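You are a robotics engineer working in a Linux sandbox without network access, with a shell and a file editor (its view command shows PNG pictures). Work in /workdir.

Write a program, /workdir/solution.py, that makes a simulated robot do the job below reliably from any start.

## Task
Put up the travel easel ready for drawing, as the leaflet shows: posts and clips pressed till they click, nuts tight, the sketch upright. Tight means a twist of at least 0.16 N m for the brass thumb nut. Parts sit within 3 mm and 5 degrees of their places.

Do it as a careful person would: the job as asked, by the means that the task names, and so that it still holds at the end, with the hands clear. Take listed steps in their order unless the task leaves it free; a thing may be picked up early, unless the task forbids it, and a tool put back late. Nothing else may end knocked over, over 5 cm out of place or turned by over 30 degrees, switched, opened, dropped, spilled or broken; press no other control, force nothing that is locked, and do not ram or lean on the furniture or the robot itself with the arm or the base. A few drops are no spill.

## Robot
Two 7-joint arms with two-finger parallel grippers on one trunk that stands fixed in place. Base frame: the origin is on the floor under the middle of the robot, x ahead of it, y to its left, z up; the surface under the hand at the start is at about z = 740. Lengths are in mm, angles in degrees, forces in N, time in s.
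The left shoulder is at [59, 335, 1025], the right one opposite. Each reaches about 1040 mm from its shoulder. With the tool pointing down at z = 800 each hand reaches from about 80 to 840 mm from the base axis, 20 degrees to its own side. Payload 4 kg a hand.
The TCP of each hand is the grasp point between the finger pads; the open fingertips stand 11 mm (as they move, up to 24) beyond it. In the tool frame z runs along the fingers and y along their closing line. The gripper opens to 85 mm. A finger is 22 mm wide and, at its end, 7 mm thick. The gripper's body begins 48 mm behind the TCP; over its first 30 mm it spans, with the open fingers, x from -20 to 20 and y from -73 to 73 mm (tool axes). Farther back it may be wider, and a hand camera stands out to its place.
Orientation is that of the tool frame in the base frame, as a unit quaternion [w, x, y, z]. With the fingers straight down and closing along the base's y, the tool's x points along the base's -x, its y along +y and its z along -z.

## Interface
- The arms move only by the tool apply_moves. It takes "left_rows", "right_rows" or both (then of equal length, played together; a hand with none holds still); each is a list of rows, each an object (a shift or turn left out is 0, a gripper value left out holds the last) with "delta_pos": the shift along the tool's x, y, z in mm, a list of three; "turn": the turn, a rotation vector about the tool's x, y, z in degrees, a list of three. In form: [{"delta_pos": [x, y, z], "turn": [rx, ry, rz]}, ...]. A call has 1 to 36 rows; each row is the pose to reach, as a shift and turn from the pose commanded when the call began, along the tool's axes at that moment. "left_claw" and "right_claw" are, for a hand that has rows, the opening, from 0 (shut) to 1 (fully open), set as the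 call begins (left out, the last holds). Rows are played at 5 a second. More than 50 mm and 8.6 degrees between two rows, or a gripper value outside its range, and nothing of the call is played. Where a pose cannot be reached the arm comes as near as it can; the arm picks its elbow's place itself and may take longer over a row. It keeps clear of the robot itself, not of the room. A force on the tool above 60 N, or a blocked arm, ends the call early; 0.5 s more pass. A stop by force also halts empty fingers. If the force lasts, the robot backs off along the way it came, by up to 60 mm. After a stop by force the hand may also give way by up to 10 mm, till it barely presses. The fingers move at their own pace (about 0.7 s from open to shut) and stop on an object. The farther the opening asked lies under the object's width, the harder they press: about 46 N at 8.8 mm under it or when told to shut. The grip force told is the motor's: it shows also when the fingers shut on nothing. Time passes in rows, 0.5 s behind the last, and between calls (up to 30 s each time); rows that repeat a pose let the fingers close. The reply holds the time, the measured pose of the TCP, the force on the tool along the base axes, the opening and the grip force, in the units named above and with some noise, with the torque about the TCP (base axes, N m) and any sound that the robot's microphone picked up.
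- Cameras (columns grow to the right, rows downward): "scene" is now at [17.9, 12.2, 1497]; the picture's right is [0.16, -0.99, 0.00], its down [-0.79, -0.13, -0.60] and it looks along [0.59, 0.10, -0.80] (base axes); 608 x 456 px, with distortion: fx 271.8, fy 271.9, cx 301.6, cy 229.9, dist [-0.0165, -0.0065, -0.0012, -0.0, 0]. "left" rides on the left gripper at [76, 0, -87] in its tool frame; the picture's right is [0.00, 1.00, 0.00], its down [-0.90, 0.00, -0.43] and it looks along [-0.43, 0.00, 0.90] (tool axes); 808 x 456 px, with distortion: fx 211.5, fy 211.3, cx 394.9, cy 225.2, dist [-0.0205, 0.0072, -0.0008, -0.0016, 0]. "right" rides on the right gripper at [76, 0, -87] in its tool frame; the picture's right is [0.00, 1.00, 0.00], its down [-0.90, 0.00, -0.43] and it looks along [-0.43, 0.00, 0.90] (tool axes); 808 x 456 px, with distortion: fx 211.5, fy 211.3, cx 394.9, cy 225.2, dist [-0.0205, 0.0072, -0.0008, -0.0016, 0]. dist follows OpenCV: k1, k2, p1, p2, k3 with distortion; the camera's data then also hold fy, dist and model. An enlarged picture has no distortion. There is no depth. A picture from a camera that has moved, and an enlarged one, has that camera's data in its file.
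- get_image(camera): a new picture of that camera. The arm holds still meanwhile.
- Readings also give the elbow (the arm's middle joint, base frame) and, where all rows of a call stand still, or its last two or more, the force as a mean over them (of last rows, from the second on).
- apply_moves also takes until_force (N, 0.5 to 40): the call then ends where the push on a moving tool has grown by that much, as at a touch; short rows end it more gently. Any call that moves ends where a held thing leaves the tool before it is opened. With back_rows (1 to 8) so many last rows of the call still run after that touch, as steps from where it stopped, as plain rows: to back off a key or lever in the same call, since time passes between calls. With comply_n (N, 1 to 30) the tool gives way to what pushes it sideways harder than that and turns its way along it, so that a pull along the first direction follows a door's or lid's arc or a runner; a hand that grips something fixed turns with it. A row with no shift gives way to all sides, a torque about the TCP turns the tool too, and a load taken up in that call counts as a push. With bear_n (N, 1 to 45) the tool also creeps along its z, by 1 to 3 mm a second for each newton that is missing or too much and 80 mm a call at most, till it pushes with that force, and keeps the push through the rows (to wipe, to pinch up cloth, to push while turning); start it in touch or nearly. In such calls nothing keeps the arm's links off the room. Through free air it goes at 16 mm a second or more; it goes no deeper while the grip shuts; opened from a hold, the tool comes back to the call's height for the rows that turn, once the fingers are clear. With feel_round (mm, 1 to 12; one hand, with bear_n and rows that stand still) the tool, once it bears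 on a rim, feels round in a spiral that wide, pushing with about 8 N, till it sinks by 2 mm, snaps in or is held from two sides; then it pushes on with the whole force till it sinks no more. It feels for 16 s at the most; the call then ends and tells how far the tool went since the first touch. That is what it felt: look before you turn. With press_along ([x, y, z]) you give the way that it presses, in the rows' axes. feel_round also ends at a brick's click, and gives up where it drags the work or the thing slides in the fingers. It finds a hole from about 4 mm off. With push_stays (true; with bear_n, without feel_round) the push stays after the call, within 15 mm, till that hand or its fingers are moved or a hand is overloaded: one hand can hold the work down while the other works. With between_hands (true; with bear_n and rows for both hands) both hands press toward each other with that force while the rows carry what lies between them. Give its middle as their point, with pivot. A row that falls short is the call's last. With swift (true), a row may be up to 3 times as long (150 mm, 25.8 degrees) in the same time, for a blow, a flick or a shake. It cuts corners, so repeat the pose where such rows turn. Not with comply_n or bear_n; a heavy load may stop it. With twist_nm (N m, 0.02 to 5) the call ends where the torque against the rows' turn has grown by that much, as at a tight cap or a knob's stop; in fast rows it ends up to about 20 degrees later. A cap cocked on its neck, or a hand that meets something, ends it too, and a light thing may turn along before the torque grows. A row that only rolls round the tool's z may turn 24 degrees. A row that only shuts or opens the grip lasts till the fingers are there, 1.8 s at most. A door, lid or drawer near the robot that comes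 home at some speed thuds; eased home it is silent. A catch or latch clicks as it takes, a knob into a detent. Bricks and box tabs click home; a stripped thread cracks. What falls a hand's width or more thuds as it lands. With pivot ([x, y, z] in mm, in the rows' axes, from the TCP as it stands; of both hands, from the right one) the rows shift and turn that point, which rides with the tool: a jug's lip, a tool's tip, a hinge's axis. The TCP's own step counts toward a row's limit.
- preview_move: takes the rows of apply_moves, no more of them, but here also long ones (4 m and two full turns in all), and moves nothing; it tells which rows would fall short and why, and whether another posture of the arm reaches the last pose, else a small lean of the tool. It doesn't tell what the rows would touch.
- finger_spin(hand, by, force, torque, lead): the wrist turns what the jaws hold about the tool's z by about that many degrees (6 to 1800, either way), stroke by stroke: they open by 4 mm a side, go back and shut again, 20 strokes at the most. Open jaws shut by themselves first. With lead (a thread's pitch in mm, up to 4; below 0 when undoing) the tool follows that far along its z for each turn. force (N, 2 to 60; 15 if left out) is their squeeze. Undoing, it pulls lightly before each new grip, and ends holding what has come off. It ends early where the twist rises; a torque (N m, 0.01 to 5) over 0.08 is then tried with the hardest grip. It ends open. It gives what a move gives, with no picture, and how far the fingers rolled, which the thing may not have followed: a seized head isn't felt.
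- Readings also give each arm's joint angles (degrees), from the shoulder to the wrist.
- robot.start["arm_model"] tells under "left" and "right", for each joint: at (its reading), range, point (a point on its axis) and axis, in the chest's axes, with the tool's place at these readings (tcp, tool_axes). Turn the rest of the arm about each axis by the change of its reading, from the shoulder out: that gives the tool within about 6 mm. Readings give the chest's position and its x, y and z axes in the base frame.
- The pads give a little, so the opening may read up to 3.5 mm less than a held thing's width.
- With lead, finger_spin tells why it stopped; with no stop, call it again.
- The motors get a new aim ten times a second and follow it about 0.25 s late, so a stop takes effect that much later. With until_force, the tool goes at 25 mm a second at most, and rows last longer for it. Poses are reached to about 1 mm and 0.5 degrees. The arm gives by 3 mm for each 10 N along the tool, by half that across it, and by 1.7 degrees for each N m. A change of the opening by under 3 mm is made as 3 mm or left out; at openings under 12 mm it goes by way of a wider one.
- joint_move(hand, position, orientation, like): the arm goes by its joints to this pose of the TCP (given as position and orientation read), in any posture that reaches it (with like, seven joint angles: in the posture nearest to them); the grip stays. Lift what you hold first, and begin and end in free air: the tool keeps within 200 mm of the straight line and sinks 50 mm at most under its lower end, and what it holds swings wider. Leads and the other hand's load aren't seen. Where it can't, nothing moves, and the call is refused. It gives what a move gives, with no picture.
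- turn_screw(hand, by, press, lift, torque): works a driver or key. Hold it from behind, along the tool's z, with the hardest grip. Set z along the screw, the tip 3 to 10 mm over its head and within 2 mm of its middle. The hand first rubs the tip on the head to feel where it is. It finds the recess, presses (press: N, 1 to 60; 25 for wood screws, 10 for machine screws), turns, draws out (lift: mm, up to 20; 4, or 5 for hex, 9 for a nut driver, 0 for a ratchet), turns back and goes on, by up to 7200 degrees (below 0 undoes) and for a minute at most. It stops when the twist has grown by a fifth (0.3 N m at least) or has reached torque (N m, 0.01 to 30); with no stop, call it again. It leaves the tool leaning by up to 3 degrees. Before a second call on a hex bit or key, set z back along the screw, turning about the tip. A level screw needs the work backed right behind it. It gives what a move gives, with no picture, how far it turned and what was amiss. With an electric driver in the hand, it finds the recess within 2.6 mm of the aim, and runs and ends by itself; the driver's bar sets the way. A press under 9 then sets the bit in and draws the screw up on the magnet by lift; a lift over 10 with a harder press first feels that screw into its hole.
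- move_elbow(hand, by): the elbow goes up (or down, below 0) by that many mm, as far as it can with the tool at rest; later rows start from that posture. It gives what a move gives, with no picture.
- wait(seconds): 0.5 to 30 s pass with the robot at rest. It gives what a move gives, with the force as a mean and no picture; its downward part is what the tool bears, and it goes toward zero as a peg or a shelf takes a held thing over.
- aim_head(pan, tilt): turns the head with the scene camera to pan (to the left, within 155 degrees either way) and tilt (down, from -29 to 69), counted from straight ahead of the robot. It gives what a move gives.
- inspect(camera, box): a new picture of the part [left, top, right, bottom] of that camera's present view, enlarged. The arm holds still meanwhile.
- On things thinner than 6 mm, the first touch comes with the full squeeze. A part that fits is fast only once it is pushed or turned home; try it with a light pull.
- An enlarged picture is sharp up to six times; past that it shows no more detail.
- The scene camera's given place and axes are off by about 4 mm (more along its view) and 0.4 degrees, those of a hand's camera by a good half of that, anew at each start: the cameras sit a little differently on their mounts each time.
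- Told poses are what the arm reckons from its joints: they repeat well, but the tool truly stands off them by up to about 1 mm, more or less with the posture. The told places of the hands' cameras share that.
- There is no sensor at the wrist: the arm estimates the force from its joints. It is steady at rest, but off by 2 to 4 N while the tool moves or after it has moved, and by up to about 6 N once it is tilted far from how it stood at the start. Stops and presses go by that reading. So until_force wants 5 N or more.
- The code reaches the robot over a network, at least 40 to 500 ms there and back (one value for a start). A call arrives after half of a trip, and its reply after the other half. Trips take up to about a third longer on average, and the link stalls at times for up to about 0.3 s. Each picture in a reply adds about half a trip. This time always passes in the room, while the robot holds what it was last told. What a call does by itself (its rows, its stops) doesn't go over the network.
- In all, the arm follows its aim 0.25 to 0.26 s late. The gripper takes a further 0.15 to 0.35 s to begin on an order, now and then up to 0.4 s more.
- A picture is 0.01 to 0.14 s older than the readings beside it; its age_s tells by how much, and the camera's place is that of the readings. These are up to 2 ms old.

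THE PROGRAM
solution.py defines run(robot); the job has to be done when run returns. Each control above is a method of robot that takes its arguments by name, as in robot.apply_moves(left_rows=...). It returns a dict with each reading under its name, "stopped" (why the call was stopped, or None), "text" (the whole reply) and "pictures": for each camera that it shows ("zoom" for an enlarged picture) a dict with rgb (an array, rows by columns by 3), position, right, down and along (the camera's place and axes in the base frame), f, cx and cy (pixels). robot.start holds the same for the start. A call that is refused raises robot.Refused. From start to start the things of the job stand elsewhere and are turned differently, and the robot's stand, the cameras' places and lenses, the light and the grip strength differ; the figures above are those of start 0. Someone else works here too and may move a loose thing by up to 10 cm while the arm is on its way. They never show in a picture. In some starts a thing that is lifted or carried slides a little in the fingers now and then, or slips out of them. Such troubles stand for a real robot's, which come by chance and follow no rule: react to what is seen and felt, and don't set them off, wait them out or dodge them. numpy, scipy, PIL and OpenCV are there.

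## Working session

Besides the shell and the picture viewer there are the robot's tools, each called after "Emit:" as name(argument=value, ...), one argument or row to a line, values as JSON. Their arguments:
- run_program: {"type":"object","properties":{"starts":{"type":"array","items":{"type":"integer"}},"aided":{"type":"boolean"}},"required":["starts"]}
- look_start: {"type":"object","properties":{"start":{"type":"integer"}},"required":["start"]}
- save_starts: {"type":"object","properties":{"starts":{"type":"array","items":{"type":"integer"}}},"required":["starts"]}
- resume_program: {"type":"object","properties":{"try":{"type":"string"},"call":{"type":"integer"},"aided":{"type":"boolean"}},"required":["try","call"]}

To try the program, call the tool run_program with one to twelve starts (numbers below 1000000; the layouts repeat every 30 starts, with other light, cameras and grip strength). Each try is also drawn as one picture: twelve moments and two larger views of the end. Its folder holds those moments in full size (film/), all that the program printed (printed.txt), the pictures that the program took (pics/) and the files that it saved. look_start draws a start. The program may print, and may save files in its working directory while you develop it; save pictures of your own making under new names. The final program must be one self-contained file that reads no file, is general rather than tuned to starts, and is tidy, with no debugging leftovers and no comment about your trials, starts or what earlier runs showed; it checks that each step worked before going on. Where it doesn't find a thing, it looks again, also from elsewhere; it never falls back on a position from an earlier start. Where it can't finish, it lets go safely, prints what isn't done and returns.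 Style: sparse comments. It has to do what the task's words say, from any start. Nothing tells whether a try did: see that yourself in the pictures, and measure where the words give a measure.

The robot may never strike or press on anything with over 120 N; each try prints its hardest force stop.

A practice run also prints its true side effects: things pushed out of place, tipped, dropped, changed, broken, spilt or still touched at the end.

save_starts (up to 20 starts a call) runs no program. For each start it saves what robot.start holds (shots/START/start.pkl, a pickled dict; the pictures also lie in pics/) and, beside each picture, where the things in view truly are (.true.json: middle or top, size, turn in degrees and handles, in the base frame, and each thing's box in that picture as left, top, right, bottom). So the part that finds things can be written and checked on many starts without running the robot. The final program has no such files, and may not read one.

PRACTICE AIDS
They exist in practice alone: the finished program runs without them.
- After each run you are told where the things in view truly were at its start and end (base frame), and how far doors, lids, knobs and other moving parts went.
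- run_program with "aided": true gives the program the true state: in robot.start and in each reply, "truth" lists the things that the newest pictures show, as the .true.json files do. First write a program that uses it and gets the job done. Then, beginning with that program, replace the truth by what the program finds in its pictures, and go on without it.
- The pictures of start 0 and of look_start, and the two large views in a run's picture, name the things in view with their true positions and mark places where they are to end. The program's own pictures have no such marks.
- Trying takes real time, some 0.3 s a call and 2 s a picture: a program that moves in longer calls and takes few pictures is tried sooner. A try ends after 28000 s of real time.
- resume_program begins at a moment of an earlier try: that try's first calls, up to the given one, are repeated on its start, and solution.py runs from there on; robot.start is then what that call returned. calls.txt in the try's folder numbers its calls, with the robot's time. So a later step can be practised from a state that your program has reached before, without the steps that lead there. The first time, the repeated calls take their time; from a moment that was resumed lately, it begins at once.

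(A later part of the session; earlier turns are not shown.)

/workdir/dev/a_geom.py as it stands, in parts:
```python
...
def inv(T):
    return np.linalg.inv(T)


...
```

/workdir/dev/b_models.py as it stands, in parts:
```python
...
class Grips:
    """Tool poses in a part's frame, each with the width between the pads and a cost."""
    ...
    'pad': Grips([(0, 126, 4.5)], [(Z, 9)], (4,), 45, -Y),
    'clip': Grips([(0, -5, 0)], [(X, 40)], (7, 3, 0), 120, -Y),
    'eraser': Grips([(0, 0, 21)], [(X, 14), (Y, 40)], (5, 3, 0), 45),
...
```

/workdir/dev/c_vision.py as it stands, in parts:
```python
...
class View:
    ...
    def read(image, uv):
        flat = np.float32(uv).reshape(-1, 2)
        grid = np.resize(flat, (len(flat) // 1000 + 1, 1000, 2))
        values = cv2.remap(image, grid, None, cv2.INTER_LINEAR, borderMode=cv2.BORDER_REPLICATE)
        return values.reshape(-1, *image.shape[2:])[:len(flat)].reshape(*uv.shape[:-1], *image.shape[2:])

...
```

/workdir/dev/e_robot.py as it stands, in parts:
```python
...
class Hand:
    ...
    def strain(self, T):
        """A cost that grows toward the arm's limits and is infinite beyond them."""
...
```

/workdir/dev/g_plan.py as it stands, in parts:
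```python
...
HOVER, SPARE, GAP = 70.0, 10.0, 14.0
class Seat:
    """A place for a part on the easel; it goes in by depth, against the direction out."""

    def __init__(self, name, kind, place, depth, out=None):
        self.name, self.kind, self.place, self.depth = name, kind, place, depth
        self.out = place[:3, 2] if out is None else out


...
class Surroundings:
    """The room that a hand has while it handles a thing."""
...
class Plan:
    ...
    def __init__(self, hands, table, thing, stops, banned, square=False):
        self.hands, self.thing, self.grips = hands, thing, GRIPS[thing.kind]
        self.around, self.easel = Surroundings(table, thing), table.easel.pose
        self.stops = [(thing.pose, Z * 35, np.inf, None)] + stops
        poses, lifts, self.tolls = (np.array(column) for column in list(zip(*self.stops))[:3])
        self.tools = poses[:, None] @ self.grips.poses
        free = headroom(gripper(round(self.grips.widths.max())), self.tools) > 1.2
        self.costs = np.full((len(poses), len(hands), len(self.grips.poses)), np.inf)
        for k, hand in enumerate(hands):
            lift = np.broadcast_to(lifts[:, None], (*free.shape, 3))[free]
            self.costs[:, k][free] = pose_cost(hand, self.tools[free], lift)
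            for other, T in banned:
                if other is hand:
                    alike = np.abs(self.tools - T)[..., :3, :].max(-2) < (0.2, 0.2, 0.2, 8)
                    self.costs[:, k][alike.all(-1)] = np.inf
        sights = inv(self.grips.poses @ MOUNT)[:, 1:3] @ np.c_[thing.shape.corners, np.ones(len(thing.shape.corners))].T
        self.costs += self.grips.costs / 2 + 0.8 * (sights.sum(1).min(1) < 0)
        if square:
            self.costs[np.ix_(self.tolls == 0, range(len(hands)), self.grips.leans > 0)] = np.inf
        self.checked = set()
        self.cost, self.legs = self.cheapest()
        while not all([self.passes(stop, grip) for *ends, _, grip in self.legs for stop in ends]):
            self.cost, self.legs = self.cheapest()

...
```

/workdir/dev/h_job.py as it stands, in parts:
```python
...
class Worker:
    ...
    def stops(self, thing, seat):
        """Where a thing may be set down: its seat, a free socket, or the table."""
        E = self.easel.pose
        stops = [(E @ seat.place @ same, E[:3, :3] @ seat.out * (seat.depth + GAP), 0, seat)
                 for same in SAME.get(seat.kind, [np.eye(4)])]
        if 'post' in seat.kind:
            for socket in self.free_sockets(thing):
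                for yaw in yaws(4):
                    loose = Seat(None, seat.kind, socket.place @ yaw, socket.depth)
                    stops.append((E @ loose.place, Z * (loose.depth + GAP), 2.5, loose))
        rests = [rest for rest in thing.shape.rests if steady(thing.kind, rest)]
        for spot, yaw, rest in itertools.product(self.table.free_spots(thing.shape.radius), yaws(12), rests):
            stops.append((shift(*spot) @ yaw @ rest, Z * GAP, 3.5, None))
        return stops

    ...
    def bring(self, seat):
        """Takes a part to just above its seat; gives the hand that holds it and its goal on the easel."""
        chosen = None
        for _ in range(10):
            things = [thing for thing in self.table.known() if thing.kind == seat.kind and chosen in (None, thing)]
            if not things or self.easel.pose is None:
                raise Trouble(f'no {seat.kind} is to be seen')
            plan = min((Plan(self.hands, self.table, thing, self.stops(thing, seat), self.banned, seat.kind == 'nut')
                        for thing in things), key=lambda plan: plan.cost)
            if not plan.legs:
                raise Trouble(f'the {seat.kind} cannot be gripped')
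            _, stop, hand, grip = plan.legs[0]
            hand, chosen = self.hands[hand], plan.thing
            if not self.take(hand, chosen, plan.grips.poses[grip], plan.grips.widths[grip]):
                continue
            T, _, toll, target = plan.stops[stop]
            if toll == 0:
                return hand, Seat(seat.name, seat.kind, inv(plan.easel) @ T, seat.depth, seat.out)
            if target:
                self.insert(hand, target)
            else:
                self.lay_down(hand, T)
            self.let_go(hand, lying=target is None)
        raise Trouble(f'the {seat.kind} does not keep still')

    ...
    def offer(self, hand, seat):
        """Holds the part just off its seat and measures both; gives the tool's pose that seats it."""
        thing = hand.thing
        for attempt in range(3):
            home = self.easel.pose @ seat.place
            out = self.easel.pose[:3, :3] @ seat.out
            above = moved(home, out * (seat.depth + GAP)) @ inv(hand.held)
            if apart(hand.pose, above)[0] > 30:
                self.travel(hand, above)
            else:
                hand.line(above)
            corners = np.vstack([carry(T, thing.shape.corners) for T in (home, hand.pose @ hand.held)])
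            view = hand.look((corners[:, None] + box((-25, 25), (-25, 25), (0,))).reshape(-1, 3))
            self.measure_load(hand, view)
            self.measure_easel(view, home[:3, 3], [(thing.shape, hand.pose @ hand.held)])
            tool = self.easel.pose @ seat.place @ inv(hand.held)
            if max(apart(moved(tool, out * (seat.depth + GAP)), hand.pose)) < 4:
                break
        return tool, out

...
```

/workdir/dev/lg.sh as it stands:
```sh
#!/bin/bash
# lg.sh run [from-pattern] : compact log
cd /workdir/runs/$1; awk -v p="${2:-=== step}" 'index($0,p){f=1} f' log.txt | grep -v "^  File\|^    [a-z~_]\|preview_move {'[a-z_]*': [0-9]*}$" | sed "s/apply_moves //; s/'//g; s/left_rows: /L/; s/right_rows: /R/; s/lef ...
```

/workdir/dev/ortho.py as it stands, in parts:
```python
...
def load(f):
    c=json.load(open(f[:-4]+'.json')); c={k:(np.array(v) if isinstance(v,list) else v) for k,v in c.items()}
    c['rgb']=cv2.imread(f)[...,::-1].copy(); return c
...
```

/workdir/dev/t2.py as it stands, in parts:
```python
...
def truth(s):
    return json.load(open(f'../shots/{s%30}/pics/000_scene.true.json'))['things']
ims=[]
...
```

```bash
cd /workdir/dev && ./lg.sh 018_start1 "=== step" 330; ls ../runs/018_start1 | head -50
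```

```text
=== step 7 the ledge call 148 real 210
> put the ledge
   plan ledge at [714. 400. 740.] cost 1.4 0.0s [(0, 1, L, 0, 0.9, 0.6)]
> take left ledge  
   #150 {R21, claw: 1.0} t308 p[288.0,-679.4,1010.6] F[1.5,1.1,0.4] w85.2 g0.1 j[-63,17,-8,93,2,70,24]
   #151 {R2, claw: 1.0} t309 p[290.3,-679.6,1009.8] F[0.7,0.7,0.2] w85.2 g0.1 j[-63,17,-8,93,3,70,24]
   #153 {L19, claw: 1.0} t314 p[749.6,395.8,836.3] F[1.2,-0.3,2.0] w85.2 g0.0 j[-2,65,12,35,-11,80,13]
   #155 {L5, claw: 0.61} t317 p[749.2,396.4,796.6] F[0.4,0.7,3.0] w52.4 g0.0 j[-2,67,11,38,-11,75,14]
   #156 {L13, until_force: 9} t320 p[749.7,396.5,764.5] F[1.1,0.1,2.5] w52.4 g0.0 j[-3,70,11,38,-11,73,15]
     feel left 0.1
   #157 {L1, claw: 0.0} t323 p[749.8,396.6,764.8] F[0.4,0.1,2.6] w42.0 g36.3 j[-3,70,11,38,-11,73,15]
   #158 {L5} t324 p[749.6,396.4,799.5] F[0.7,0.0,0.0] w42.0 g36.5 j[-3,67,11,37,-11,76,15]
     fits 0.97/0.99 0.69/0.99 0.68/0.99 0.64/1.00 0.43/0.98
     took True [-36.5  -1.   24.9] r[-179.5    0.4    0.1]
> insert left the ledge
   #160 {L19} t330 p[553.3,95.1,869.3] F[-0.2,-0.4,-0.2] w42.0 g36.3 j[41,33,9,104,24,27,30]
> measure_load left 
     fits 1.00/0.98
     held [-36.5  -1.2  25.6] r[-179.5    0.1   -0.5]
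> measure_easel   
     fits 0.95/0.94
     easel [645.3 142.4 739.8] r[  0.    0.1 -83.5]
   #162 {L2} t332 p[557.1,95.5,861.6] F[0.0,-0.5,0.3] w42.0 g36.5 j[40,34,9,104,24,25,30]
   #163 {L18, until_force: 8} t336 p[571.2,96.8,832.2] F[-1.1,0.4,6.3] w42.0 g36.9 j[40,38,10,103,25,22,30]
     feel left 2.4
> let_go left
   #164 {L1, claw: 0.61} t338 p[571.1,96.8,832.2] F[0.3,0.4,2.9] w52.4 g0.1 j[39,38,10,103,25,22,30]
   #165 {L6} t340 p[542.6,94.0,893.4] F[1.5,0.4,1.2] w52.4 g0.0 j[41,29,8,104,24,30,30]
   #166 {L2} t341 p[541.9,93.8,895.7] F[0.2,0.5,1.5] w52.4 g0.0 j[41,29,9,105,24,30,30]
> check left ledge the ledge
> measure_easel  
     fits 0.85/0.95 0.85/0.95 0.81/0.92 0.87/0.95
     easel [645.5 142.6 739.7] r[  0.    0.1 -83.5]
     fits 0.85/0.95 0.85/0.95 0.81/0.92 0.87/0.95 0.89/1.00
     check [ 0.2 -0.8  0.2  1.2  0.1 -0. ] 0.89 1.0
=== step 8 the left nut call 167 real 247
> put the left nut
   plan nut at [497. -70. 740.] cost 0.2 0.1s [(0, 9, R, 0, 0.0, 0.2)]
   plan nut at [426. -85. 740.] cost 0.2 0.1s [(0, 9, R, 0, 0.0, 0.2)]
> take right nut  
   #169 {L19, claw: 1.0} t348 p[291.6,680.9,1010.9] F[-0.1,-0.3,2.7] w85.2 g0.1 j[-27,20,41,94,-13,72,41]
   #170 move_elbow {hand: left, by: 250} t350 p[291.7,680.6,1010.6] F[0.6,0.7,1.5] w85.2 g0.0 j[-39,18,23,93,-7,71,34] | left hand out of reach, approached as far as the arm can: row 1
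   #172 {R20, claw: 1.0} t355 p[497.9,-70.9,836.5] F[-0.4,0.4,0.4] w85.2 g0.0 j[18,42,-20,90,17,52,-73]
   #174 {R5, claw: 0.4} t357 p[497.5,-69.2,798.8] F[0.7,-0.3,1.2] w33.2 g0.0 j[19,45,-19,91,18,47,-74]
   #175 {R13, until_force: 9} t361 p[496.8,-69.6,767.1] F[0.0,-0.7,-0.1] w33.2 g0.1 j[20,48,-17,93,19,42,-75]
     feel left 0.3
   #176 {R1, claw: 0.0} t362 p[496.9,-69.5,767.3] F[-0.1,-0.8,0.0] w23.6 g36.4 j[20,48,-17,93,19,42,-75]
   #177 {R5} t364 p[497.7,-69.4,801.5] F[2.1,0.1,-0.8] w23.6 g37.2 j[20,45,-18,92,18,47,-74]
     fits 0.95/0.95
     took True [-0.1 -0.  27.3] r[-127.5  126.8   -0.2]
   #179 {R19} t369 p[536.6,245.7,872.5] F[-0.1,-1.2,-0.6] w23.6 g37.5 j[48,61,-29,48,50,66,-12]
> measure_load right 
     fits 0.98/0.91
     held [ 0.1 -0.  27.4] r[-127.6  126.9    0. ]
> measure_easel   
     fits 0.96/0.93
     easel [644.1 141.9 739.6] r[  0.    0.1 -83.3]
   #181 {R2} t371 p[538.4,244.7,864.4] F[0.8,-1.0,-0.7] w23.6 g36.8 j[48,62,-28,48,50,65,-12]
   #182 {R9, until_force: 6} t374 p[542.8,245.5,855.4] F[-1.1,-2.1,4.4] w23.6 g36.4 j[48,63,-28,48,50,64,-11]
     feel left 1.0
   #183 finger_spin {hand: right, by: 1800, lead: 1, torque: 0.22} t436 p[543.1,246.0,854.3] F[-1.1,0.8,0.6] w35.2 g0.1 j[70,62,33,50,-12,55,-165] | fingers rolled: 900.0 / strokes: 6
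   #184 finger_spin {hand: right, by: 1800, lead: 1, torque: 0.22} t508 p[542.2,245.2,854.0] F[1.3,-1.6,0.8] w34.4 g0.0 j[71,62,37,51,-15,55,-163] | fingers rolled: 900.0 / strokes: 6
   #185 finger_spin {hand: right, by: 1800, lead: 1, torque: 0.22} t557 p[542.8,246.5,854.5] F[-0.4,-1.3,0.9] w34.4 g0.0 j[60,60,6,48,18,57,-22] STOP the twist at the wrist rose to the torque asked for | fingers rolled: 373.0 / strokes: 5 / stopped: the twist at the wrist rose to the torque asked for
> let_go right
   #186 {R1, claw: 0.52} t558 p[542.8,246.5,854.5] F[-0.4,-1.2,0.9] w44.4 g0.1 j[60,60,6,48,18,57,-22]
   #187 {R6} t560 p[512.7,244.2,918.0] F[1.0,-0.4,-0.8] w44.4 g0.0 j[62,54,6,50,18,62,-22]
> check right nut the left nut
> measure_easel  
     fits 1.00/0.93
     easel [644.1 142.4 740.2] r[  0.1  -0.2 -83.3]
     fits 1.00/0.93 0.95/0.98
     check [-0.7 -0.3 -1.2 -0.5  0.2 -0.1] 0.95 0.98
=== step 9 the right nut call 188 real 519
> put the right nut
   plan nut at [426. -85. 740.] cost 0.2 0.1s [(0, 1, L, 0, 0.0, 0.2)]
> take left nut  
   #190 {R21, claw: 1.0} t566 p[328.1,-526.7,995.3] F[2.2,0.6,0.3] w85.2 g0.1 j[-1,5,42,113,-7,61,28]
   #191 {R6, claw: 1.0} t568 p[290.0,-680.5,1010.1] F[1.2,-0.1,-1.1] w85.2 g0.1 j[-21,21,51,94,-17,73,45]
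   #192 move_elbow {hand: right, by: 250} t570 p[290.3,-680.2,1010.3] F[0.5,0.7,0.3] w85.2 g0.0 j[-26,19,42,94,-14,72,41] | right hand out of reach, approached as far as the arm can: row 1
   #194 {L21, claw: 1.0} t575 p[425.4,-85.0,834.7] F[0.1,-0.2,1.9] w85.2 g0.1 j[41,46,-13,80,11,56,-28]
   #195 {L2, claw: 1.0} t577 p[426.5,-84.8,837.0] F[1.2,0.5,1.2] w85.2 g0.0 j[41,46,-13,80,11,56,-27]
   #197 {L5, claw: 0.4} t579 p[425.9,-83.6,798.9] F[1.0,0.2,2.6] w33.6 g0.0 j[41,48,-12,82,12,51,-28]
   #198 {L13, until_force: 9} t583 p[426.1,-84.4,767.0] F[0.6,0.1,2.8] w33.6 g0.0 j[42,51,-11,83,13,47,-29]
     feel left 0.2
   #199 {L1, claw: 0.0} t584 p[426.1,-84.4,767.1] F[0.6,0.2,2.9] w24.0 g36.1 j[42,51,-11,83,13,47,-29]
   #200 {L5} t586 p[426.0,-84.3,802.1] F[0.6,0.9,1.4] w0.0 g29.6 j[42,48,-12,82,12,51,-28] STOP stopped in row 5 (left hand): the held thing left the tool; the commanded pose is now the measured one | stopped in row 5 (left hand): the held thing left the tool; the commanded pose is now the measured one
! take: the left hand stopped short: stopped in row 5 (left hand): the held thing left the tool; the commanded pose is now the measured one
     fits 0.95/0.94
! put: the left hand stopped short: stopped in row 5 (left hand): the held thing left the tool; the commanded pose is now the measured one
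Traceback (most recent call last):
<run_path>.Trouble: the left hand stopped short: stopped in row 5 (left hand): the held thing left the tool; the commanded pose is now the measured one

calls.txt
film
film.png
log.txt
look154.pkl
look161.pkl
look167.pkl
look173.pkl
look180.pkl
look188.pkl
look196.pkl
pics
printed.txt
solution.py
state7.pkl
state8.pkl
state9.pkl
state_end.pkl
v0154_pre.jpg
v0161_easel.jpg
v0167_easel.jpg
v0173_pre.jpg
v0180_easel.jpg
v0188_easel.jpg
v0196_pre.jpg
```

View /workdir/runs/018_start1/film.png

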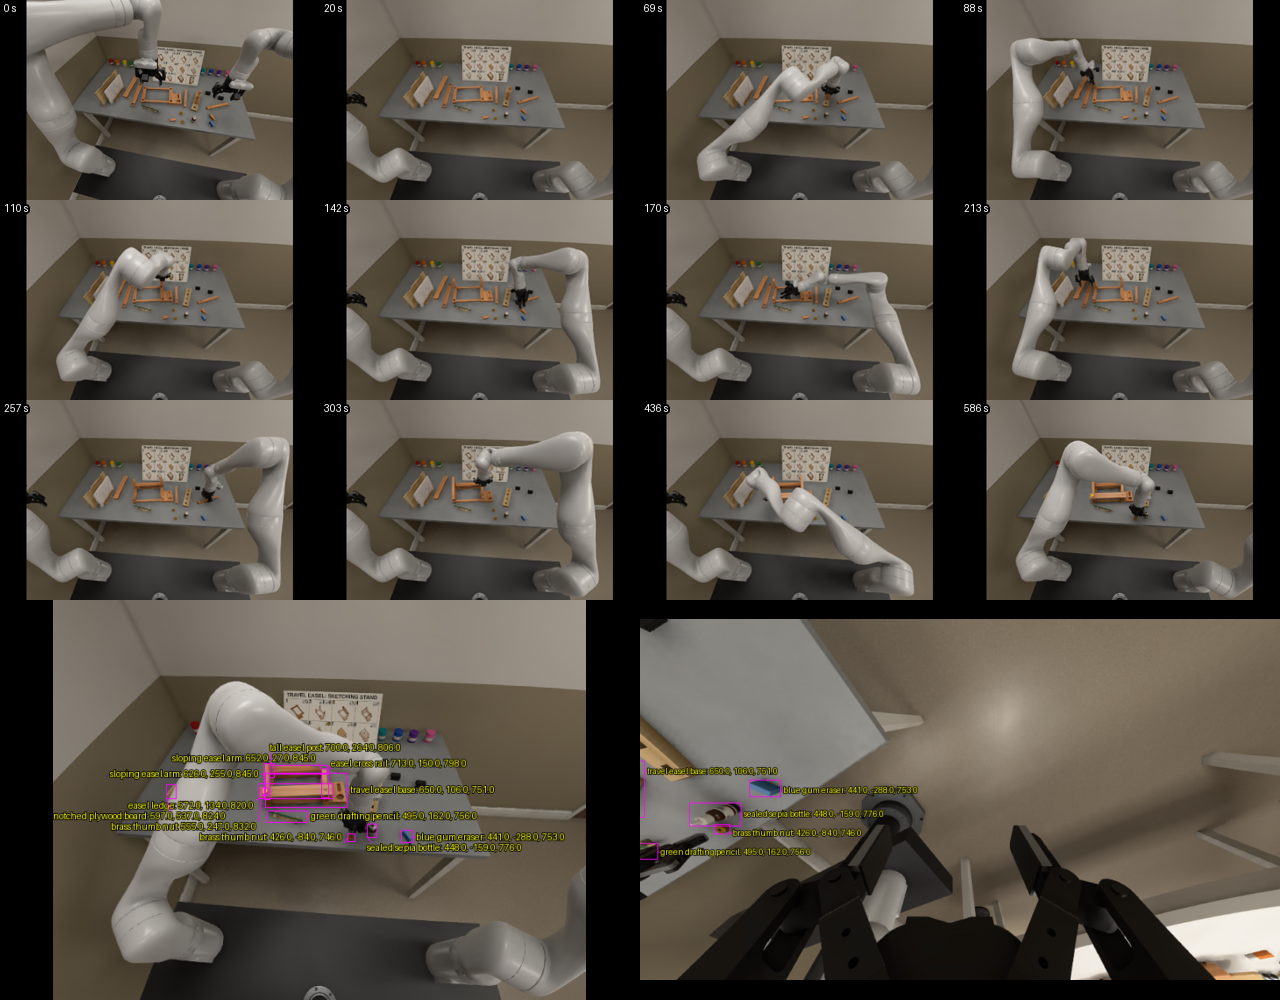

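```bash
cd /workdir/runs/005_start0 && ls pics/*.png | head -40; cat calls.txt | head -40; ls ../006_start0/pics/*.png | wc -l
```

```text
pics/000_left.png
pics/000_right.png
pics/000_scene.png
pics/005_left.png
pics/006_zoom.png
pics/007_zoom.png
pics/008_zoom.png
pics/009_zoom.png
pics/010_zoom.png
pics/011_zoom.png
pics/012_zoom.png
pics/013_zoom.png
pics/014_zoom.png
pics/015_zoom.png
pics/016_zoom.png
pics/017_zoom.png
1 2.2 s apply_moves
2 3.5 s apply_moves
3 6.2 s apply_moves
4 6.4 s get_image
5 6.6 s inspect
6 6.9 s inspect
7 7.1 s inspect
8 7.4 s inspect
9 7.6 s inspect
10 7.9 s inspect
11 8.1 s inspect
12 8.4 s inspect
13 8.6 s inspect
14 8.9 s inspect
15 9.2 s inspect
16 9.4 s inspect
25
```

```bash
cd /workdir/dev && cat mont.py | head -20; python3 mont.py /tmp/a.png 3 0.66 0 ../runs/005_start0/pics/0{12,13,14,15,16,17}_zoom.png
```

```text
import sys, cv2, numpy as np
# mont.py out cols scale rot files...
out, cols, sc, rot = sys.argv[1], int(sys.argv[2]), float(sys.argv[3]), int(sys.argv[4])
ims=[]
for f in sys.argv[5:]:
    im=cv2.imread(f)
    if rot: im=np.ascontiguousarray(im[::-1,::-1])
    im=cv2.resize(im,None,fx=sc,fy=sc,interpolation=cv2.INTER_AREA if sc<1 else cv2.INTER_CUBIC)
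    cv2.putText(im,f.split('/')[-1][:-4],(3,13),0,0.45,(0,255,255),1)
    ims.append(im)
H=max(i.shape[0] for i in ims); W=max(i.shape[1] for i in ims)
rows=(len(ims)+cols-1)//cols
M=np.zeros((rows*H,cols*W,3),np.uint8)
for k,i in enumerate(ims): M[k//cols*H:k//cols*H+i.shape[0],k%cols*W:k%cols*W+i.shape[1]]=i
cv2.imwrite(out,M)
```

View /tmp/a.png

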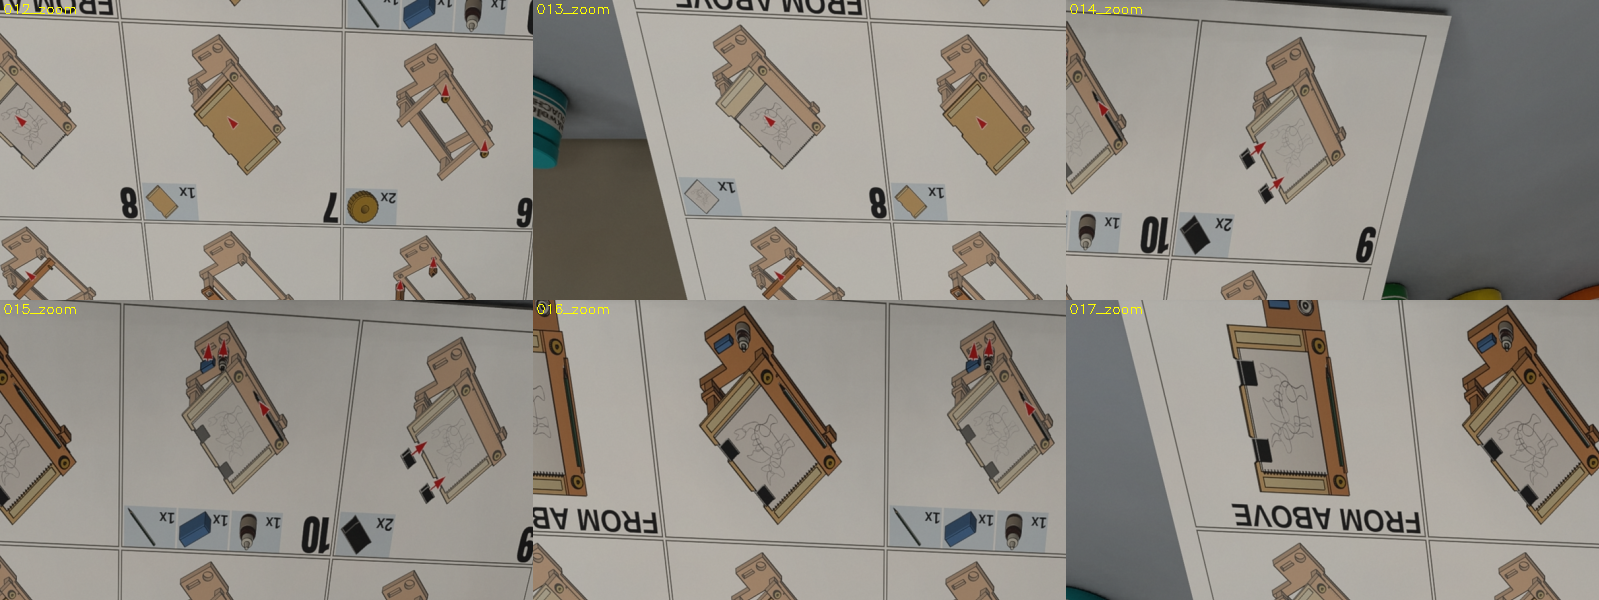

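```bash
cd /workdir/dev && cat > /tmp/c.py <<'E'
import json,cv2,numpy as np,glob
ims=[]
for s in range(30):
    f=glob.glob(f'/workdir/shots/{s}/pics/*scene.true.json')
    best=None
    for cam in ('scene','left'):
        f=glob.glob(f'/workdir/shots/{s}/pics/*{cam}.true.json')[0]
        d=json.load(open(f))
        L=d if isinstance(d,list) else d.get('things',d)
        for t in L:
            if 'pad' in t.get('name',''):
                b=t['box']; im=cv2.imread(f.replace('.true.json','.png'))
                if cam=='left':
                    c=im[max(int(b[1])-5,0):int(b[3])+5,max(int(b[0])-5,0):int(b[2])+5][::-1,::-1]
                    if c.size: 
                        c=cv2.resize(c,None,fx=200/max(c.shape),fy=200/max(c.shape),interpolation=cv2.INTER_CUBIC); o=np.zeros((200,200,3),'u1'); o[:c.shape[0],:c.shape[1]]=c[:200,:200]; cv2.putText(o,str(s),(2,14),0,.5,(0,255,255)); ims.append(o)
    if s==0: print([t for t in L if 'pad' in t['name'] or 'clip' in t['name'] or 'board' in t['name']])
while len(ims)%8: ims.append(np.zeros((200,200,3),'u1'))
cv2.imwrite('/tmp/a.png',np.vstack([np.hstack(ims[i:i+8]) for i in range(0,len(ims),8)]))
E
python3 /tmp/c.py
```

```text
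[{'name': 'notched plywood board', 'centre': [518.0, 534.0, 824.0], 'size': [280.0, 14.0, 157.0], 'yaw': -6.0, 'tilt': 0, 'foot_top_z': [746.0, 903.0], 'box': [539, 58, 835, 331]}, {'name': 'spiral drawing pad', 'centre': [512.0, 480.0, 820.0], 'size': [212.0, 9.0, 148.0], 'yaw': -6.0, 'tilt': 0, 'foot_top_z': [746.0, 894.0], 'box': [521, 109, 715, 300]}]
```

View /tmp/a.png

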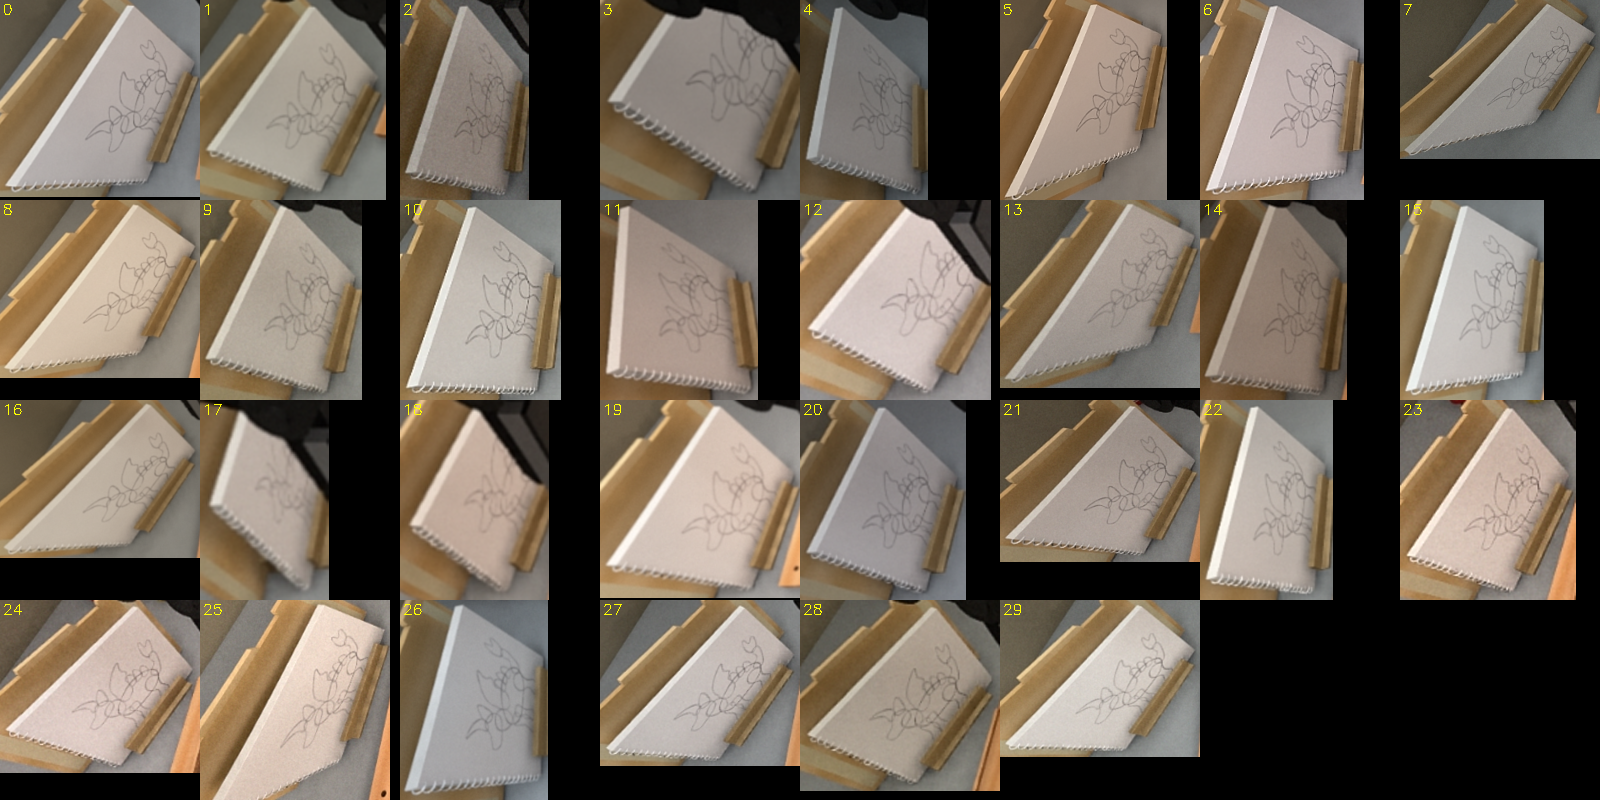

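```bash
cd /workdir/runs && ls -d 009* | while read d; do stat -c '%n %y' $d/survey.pkl $d/solution.py $d/film.png 2>/dev/null| cut -c1-60; done; ls; nproc; ps aux --sort=-%cpu | head -5 | cut -c1-200
```

```text
009_start1/survey.pkl 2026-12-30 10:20:05.623071866 +0000
009_start1/solution.py 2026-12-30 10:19:48.606599623 +0000
009_start1/film.png 1970-01-01 00:00:00.000000000 +0000
009_start11/survey.pkl 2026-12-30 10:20:03.555156315 +0000
009_start11/solution.py 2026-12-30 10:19:48.962016437 +0000
009_start11/film.png 1970-01-01 00:00:00.000000000 +0000
009_start18/survey.pkl 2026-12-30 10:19:48.408104571 +0000
009_start18/solution.py 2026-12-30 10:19:32.057830596 +0000
009_start18/film.png 1970-01-01 00:00:00.000000000 +0000
009_start24/survey.pkl 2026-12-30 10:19:48.071071126 +0000
009_start24/solution.py 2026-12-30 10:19:34.135070538 +0000
009_start24/film.png 1970-01-01 00:00:00.000000000 +0000
009_start27/survey.pkl 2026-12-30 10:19:47.643862504 +0000
009_start27/solution.py 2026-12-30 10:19:32.092094771 +0000
009_start27/film.png 1970-01-01 00:00:00.000000000 +0000
009_start9/survey.pkl 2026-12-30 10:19:47.468590159 +0000
009_start9/solution.py 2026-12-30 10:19:33.508153103 +0000
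009_start9/film.png 1970-01-01 00:00:00.000000000 +0000
002_start1
004_start0
005_start0
006_start0
007_start0
008_start0
009_start1
009_start11
009_start18
009_start24
009_start27
009_start9
010_start1
011_start1
012_start1
013_start1
014_start1
015_start1
016_start1
017_start1
018_start1
2
USER       PID %CPU %MEM    VSZ   RSS TTY      STAT START   TIME COMMAND
root         1  0.1  0.3  65360 13368 ?        S<Ll 07:39   0:33 /process_api --firecracker-init --addr 0.0.0.0:2024 --max-ws-buffer-size 32768 --block-local-connections --log-vsock-port 5002 --contro
root      3868  0.1  0.0      0     0 ?        I    12:22   0:00 [kdamond.0]
root      3865  0.0  0.0      0     0 ?        I    12:22   0:00 [kworker/1:2-virtio_vsock]
```

```bash
cd /workdir/dev
python3 - <<'E'
import re
def sub(f,a,b,n=1):
    s=open(f).read(); assert s.count(a)>=1,(f,a); open(f,'w').write(s.replace(a,b) if n==0 else s.replace(a,b,n))
sub('b_models.py',"""Grips([(0, -5, 0)], [(X, 40)], (7, 3, 0), 120, -Y)""","""Grips([(0, 2.5, 8), (0, 2.5, -8)], [(X, 40)], (9,), 90, -Y)""")
sub('g_plan.py','''    """A place for a part on the easel; it goes in by depth, against the direction out."""

    def __init__(self, name, kind, place, depth, out=None):
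        self.name, self.kind, self.place, self.depth = name, kind, place, depth
        self.out = place[:3, 2] if out is None else out
''','''    """A place for a part on the easel.

    The part goes in by depth, against the direction out, and is let go at the pose release.
    Where the hand has more to do after that, it must also reach its grip on the pose sequel.
    """

    def __init__(self, name, kind, place, depth, out=None, release=None, sequel=None):
        self.name, self.kind, self.place, self.depth, self.sequel = name, kind, place, depth, sequel
        self.out = place[:3, 2] if out is None else out
        self.release = place if release is None else release

    def turned(self, T):
        return Seat(self.name, self.kind, self.place @ T, self.depth, self.out, self.release @ T, self.sequel)
''')
sub('g_plan.py','''            for other, T in banned:
''','''            for stop, (*_, seat) in enumerate(self.stops):
                if seat and seat.sequel is not None:
                    self.costs[stop, k] += hand.strain(table.easel.pose @ seat.sequel @ self.grips.poses)
            for other, T in banned:
''')
sub('g_plan.py',"self.around, self.easel = Surroundings(table, thing), table.easel.pose","self.around = Surroundings(table, thing)")
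sub('h_job.py','''        stops = [(E @ seat.place @ same, E[:3, :3] @ seat.out * (seat.depth + GAP), 0, seat)
''','''        stops = [(E @ seat.release @ same, E[:3, :3] @ seat.out * (seat.depth + GAP), 0, seat.turned(same))
''')
sub('h_job.py',"return hand, Seat(seat.name, seat.kind, inv(plan.easel) @ T, seat.depth, seat.out)","return hand, target")
sub('h_job.py','''            home = self.easel.pose @ seat.place
            out =''','''            home = self.easel.pose @ seat.release
            out =''')
sub('h_job.py',"tool = self.easel.pose @ seat.place @ inv(hand.held)","tool = self.easel.pose @ seat.release @ inv(hand.held)")
E
cat t4.py
```

```text
from tools import *
import time
# offline planning check on survey detections
class FakeRig:
    last={'chest position':[0,0,1025]}
s=int(sys.argv[1]); v=survey(s); t=Table(); t0=time.time(); t.find_lost(v); print('find',round(time.time()-t0),[x.kind for x in t.things if x.pose is None])
w=Builder.__new__(Builder); w.rig=FakeRig(); w.hands=[Hand(w.rig,n) for n in ('left','right')]; w.table=t; w.easel=t.easel; w.banned=[]
t.refit(v)
for seat in STEPS:
    t0=time.time()
    plans=[Plan(w.hands,t,th,w.stops(th,seat),[],seat.kind=='nut') for th in t.known() if th.kind==seat.kind]
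    p=min(plans,key=lambda p:p.cost)
    print(seat.name,round(p.cost,1),f'{time.time()-t0:.1f}s',[(int(a),int(b),'LR'[h],int(p.grips.leans[g]),round(float(p.costs[a,h,g]),1),round(float(p.costs[b,h,g]),1)) for a,b,h,g in p.legs])
    t.attach(p.thing,seat.place)
```

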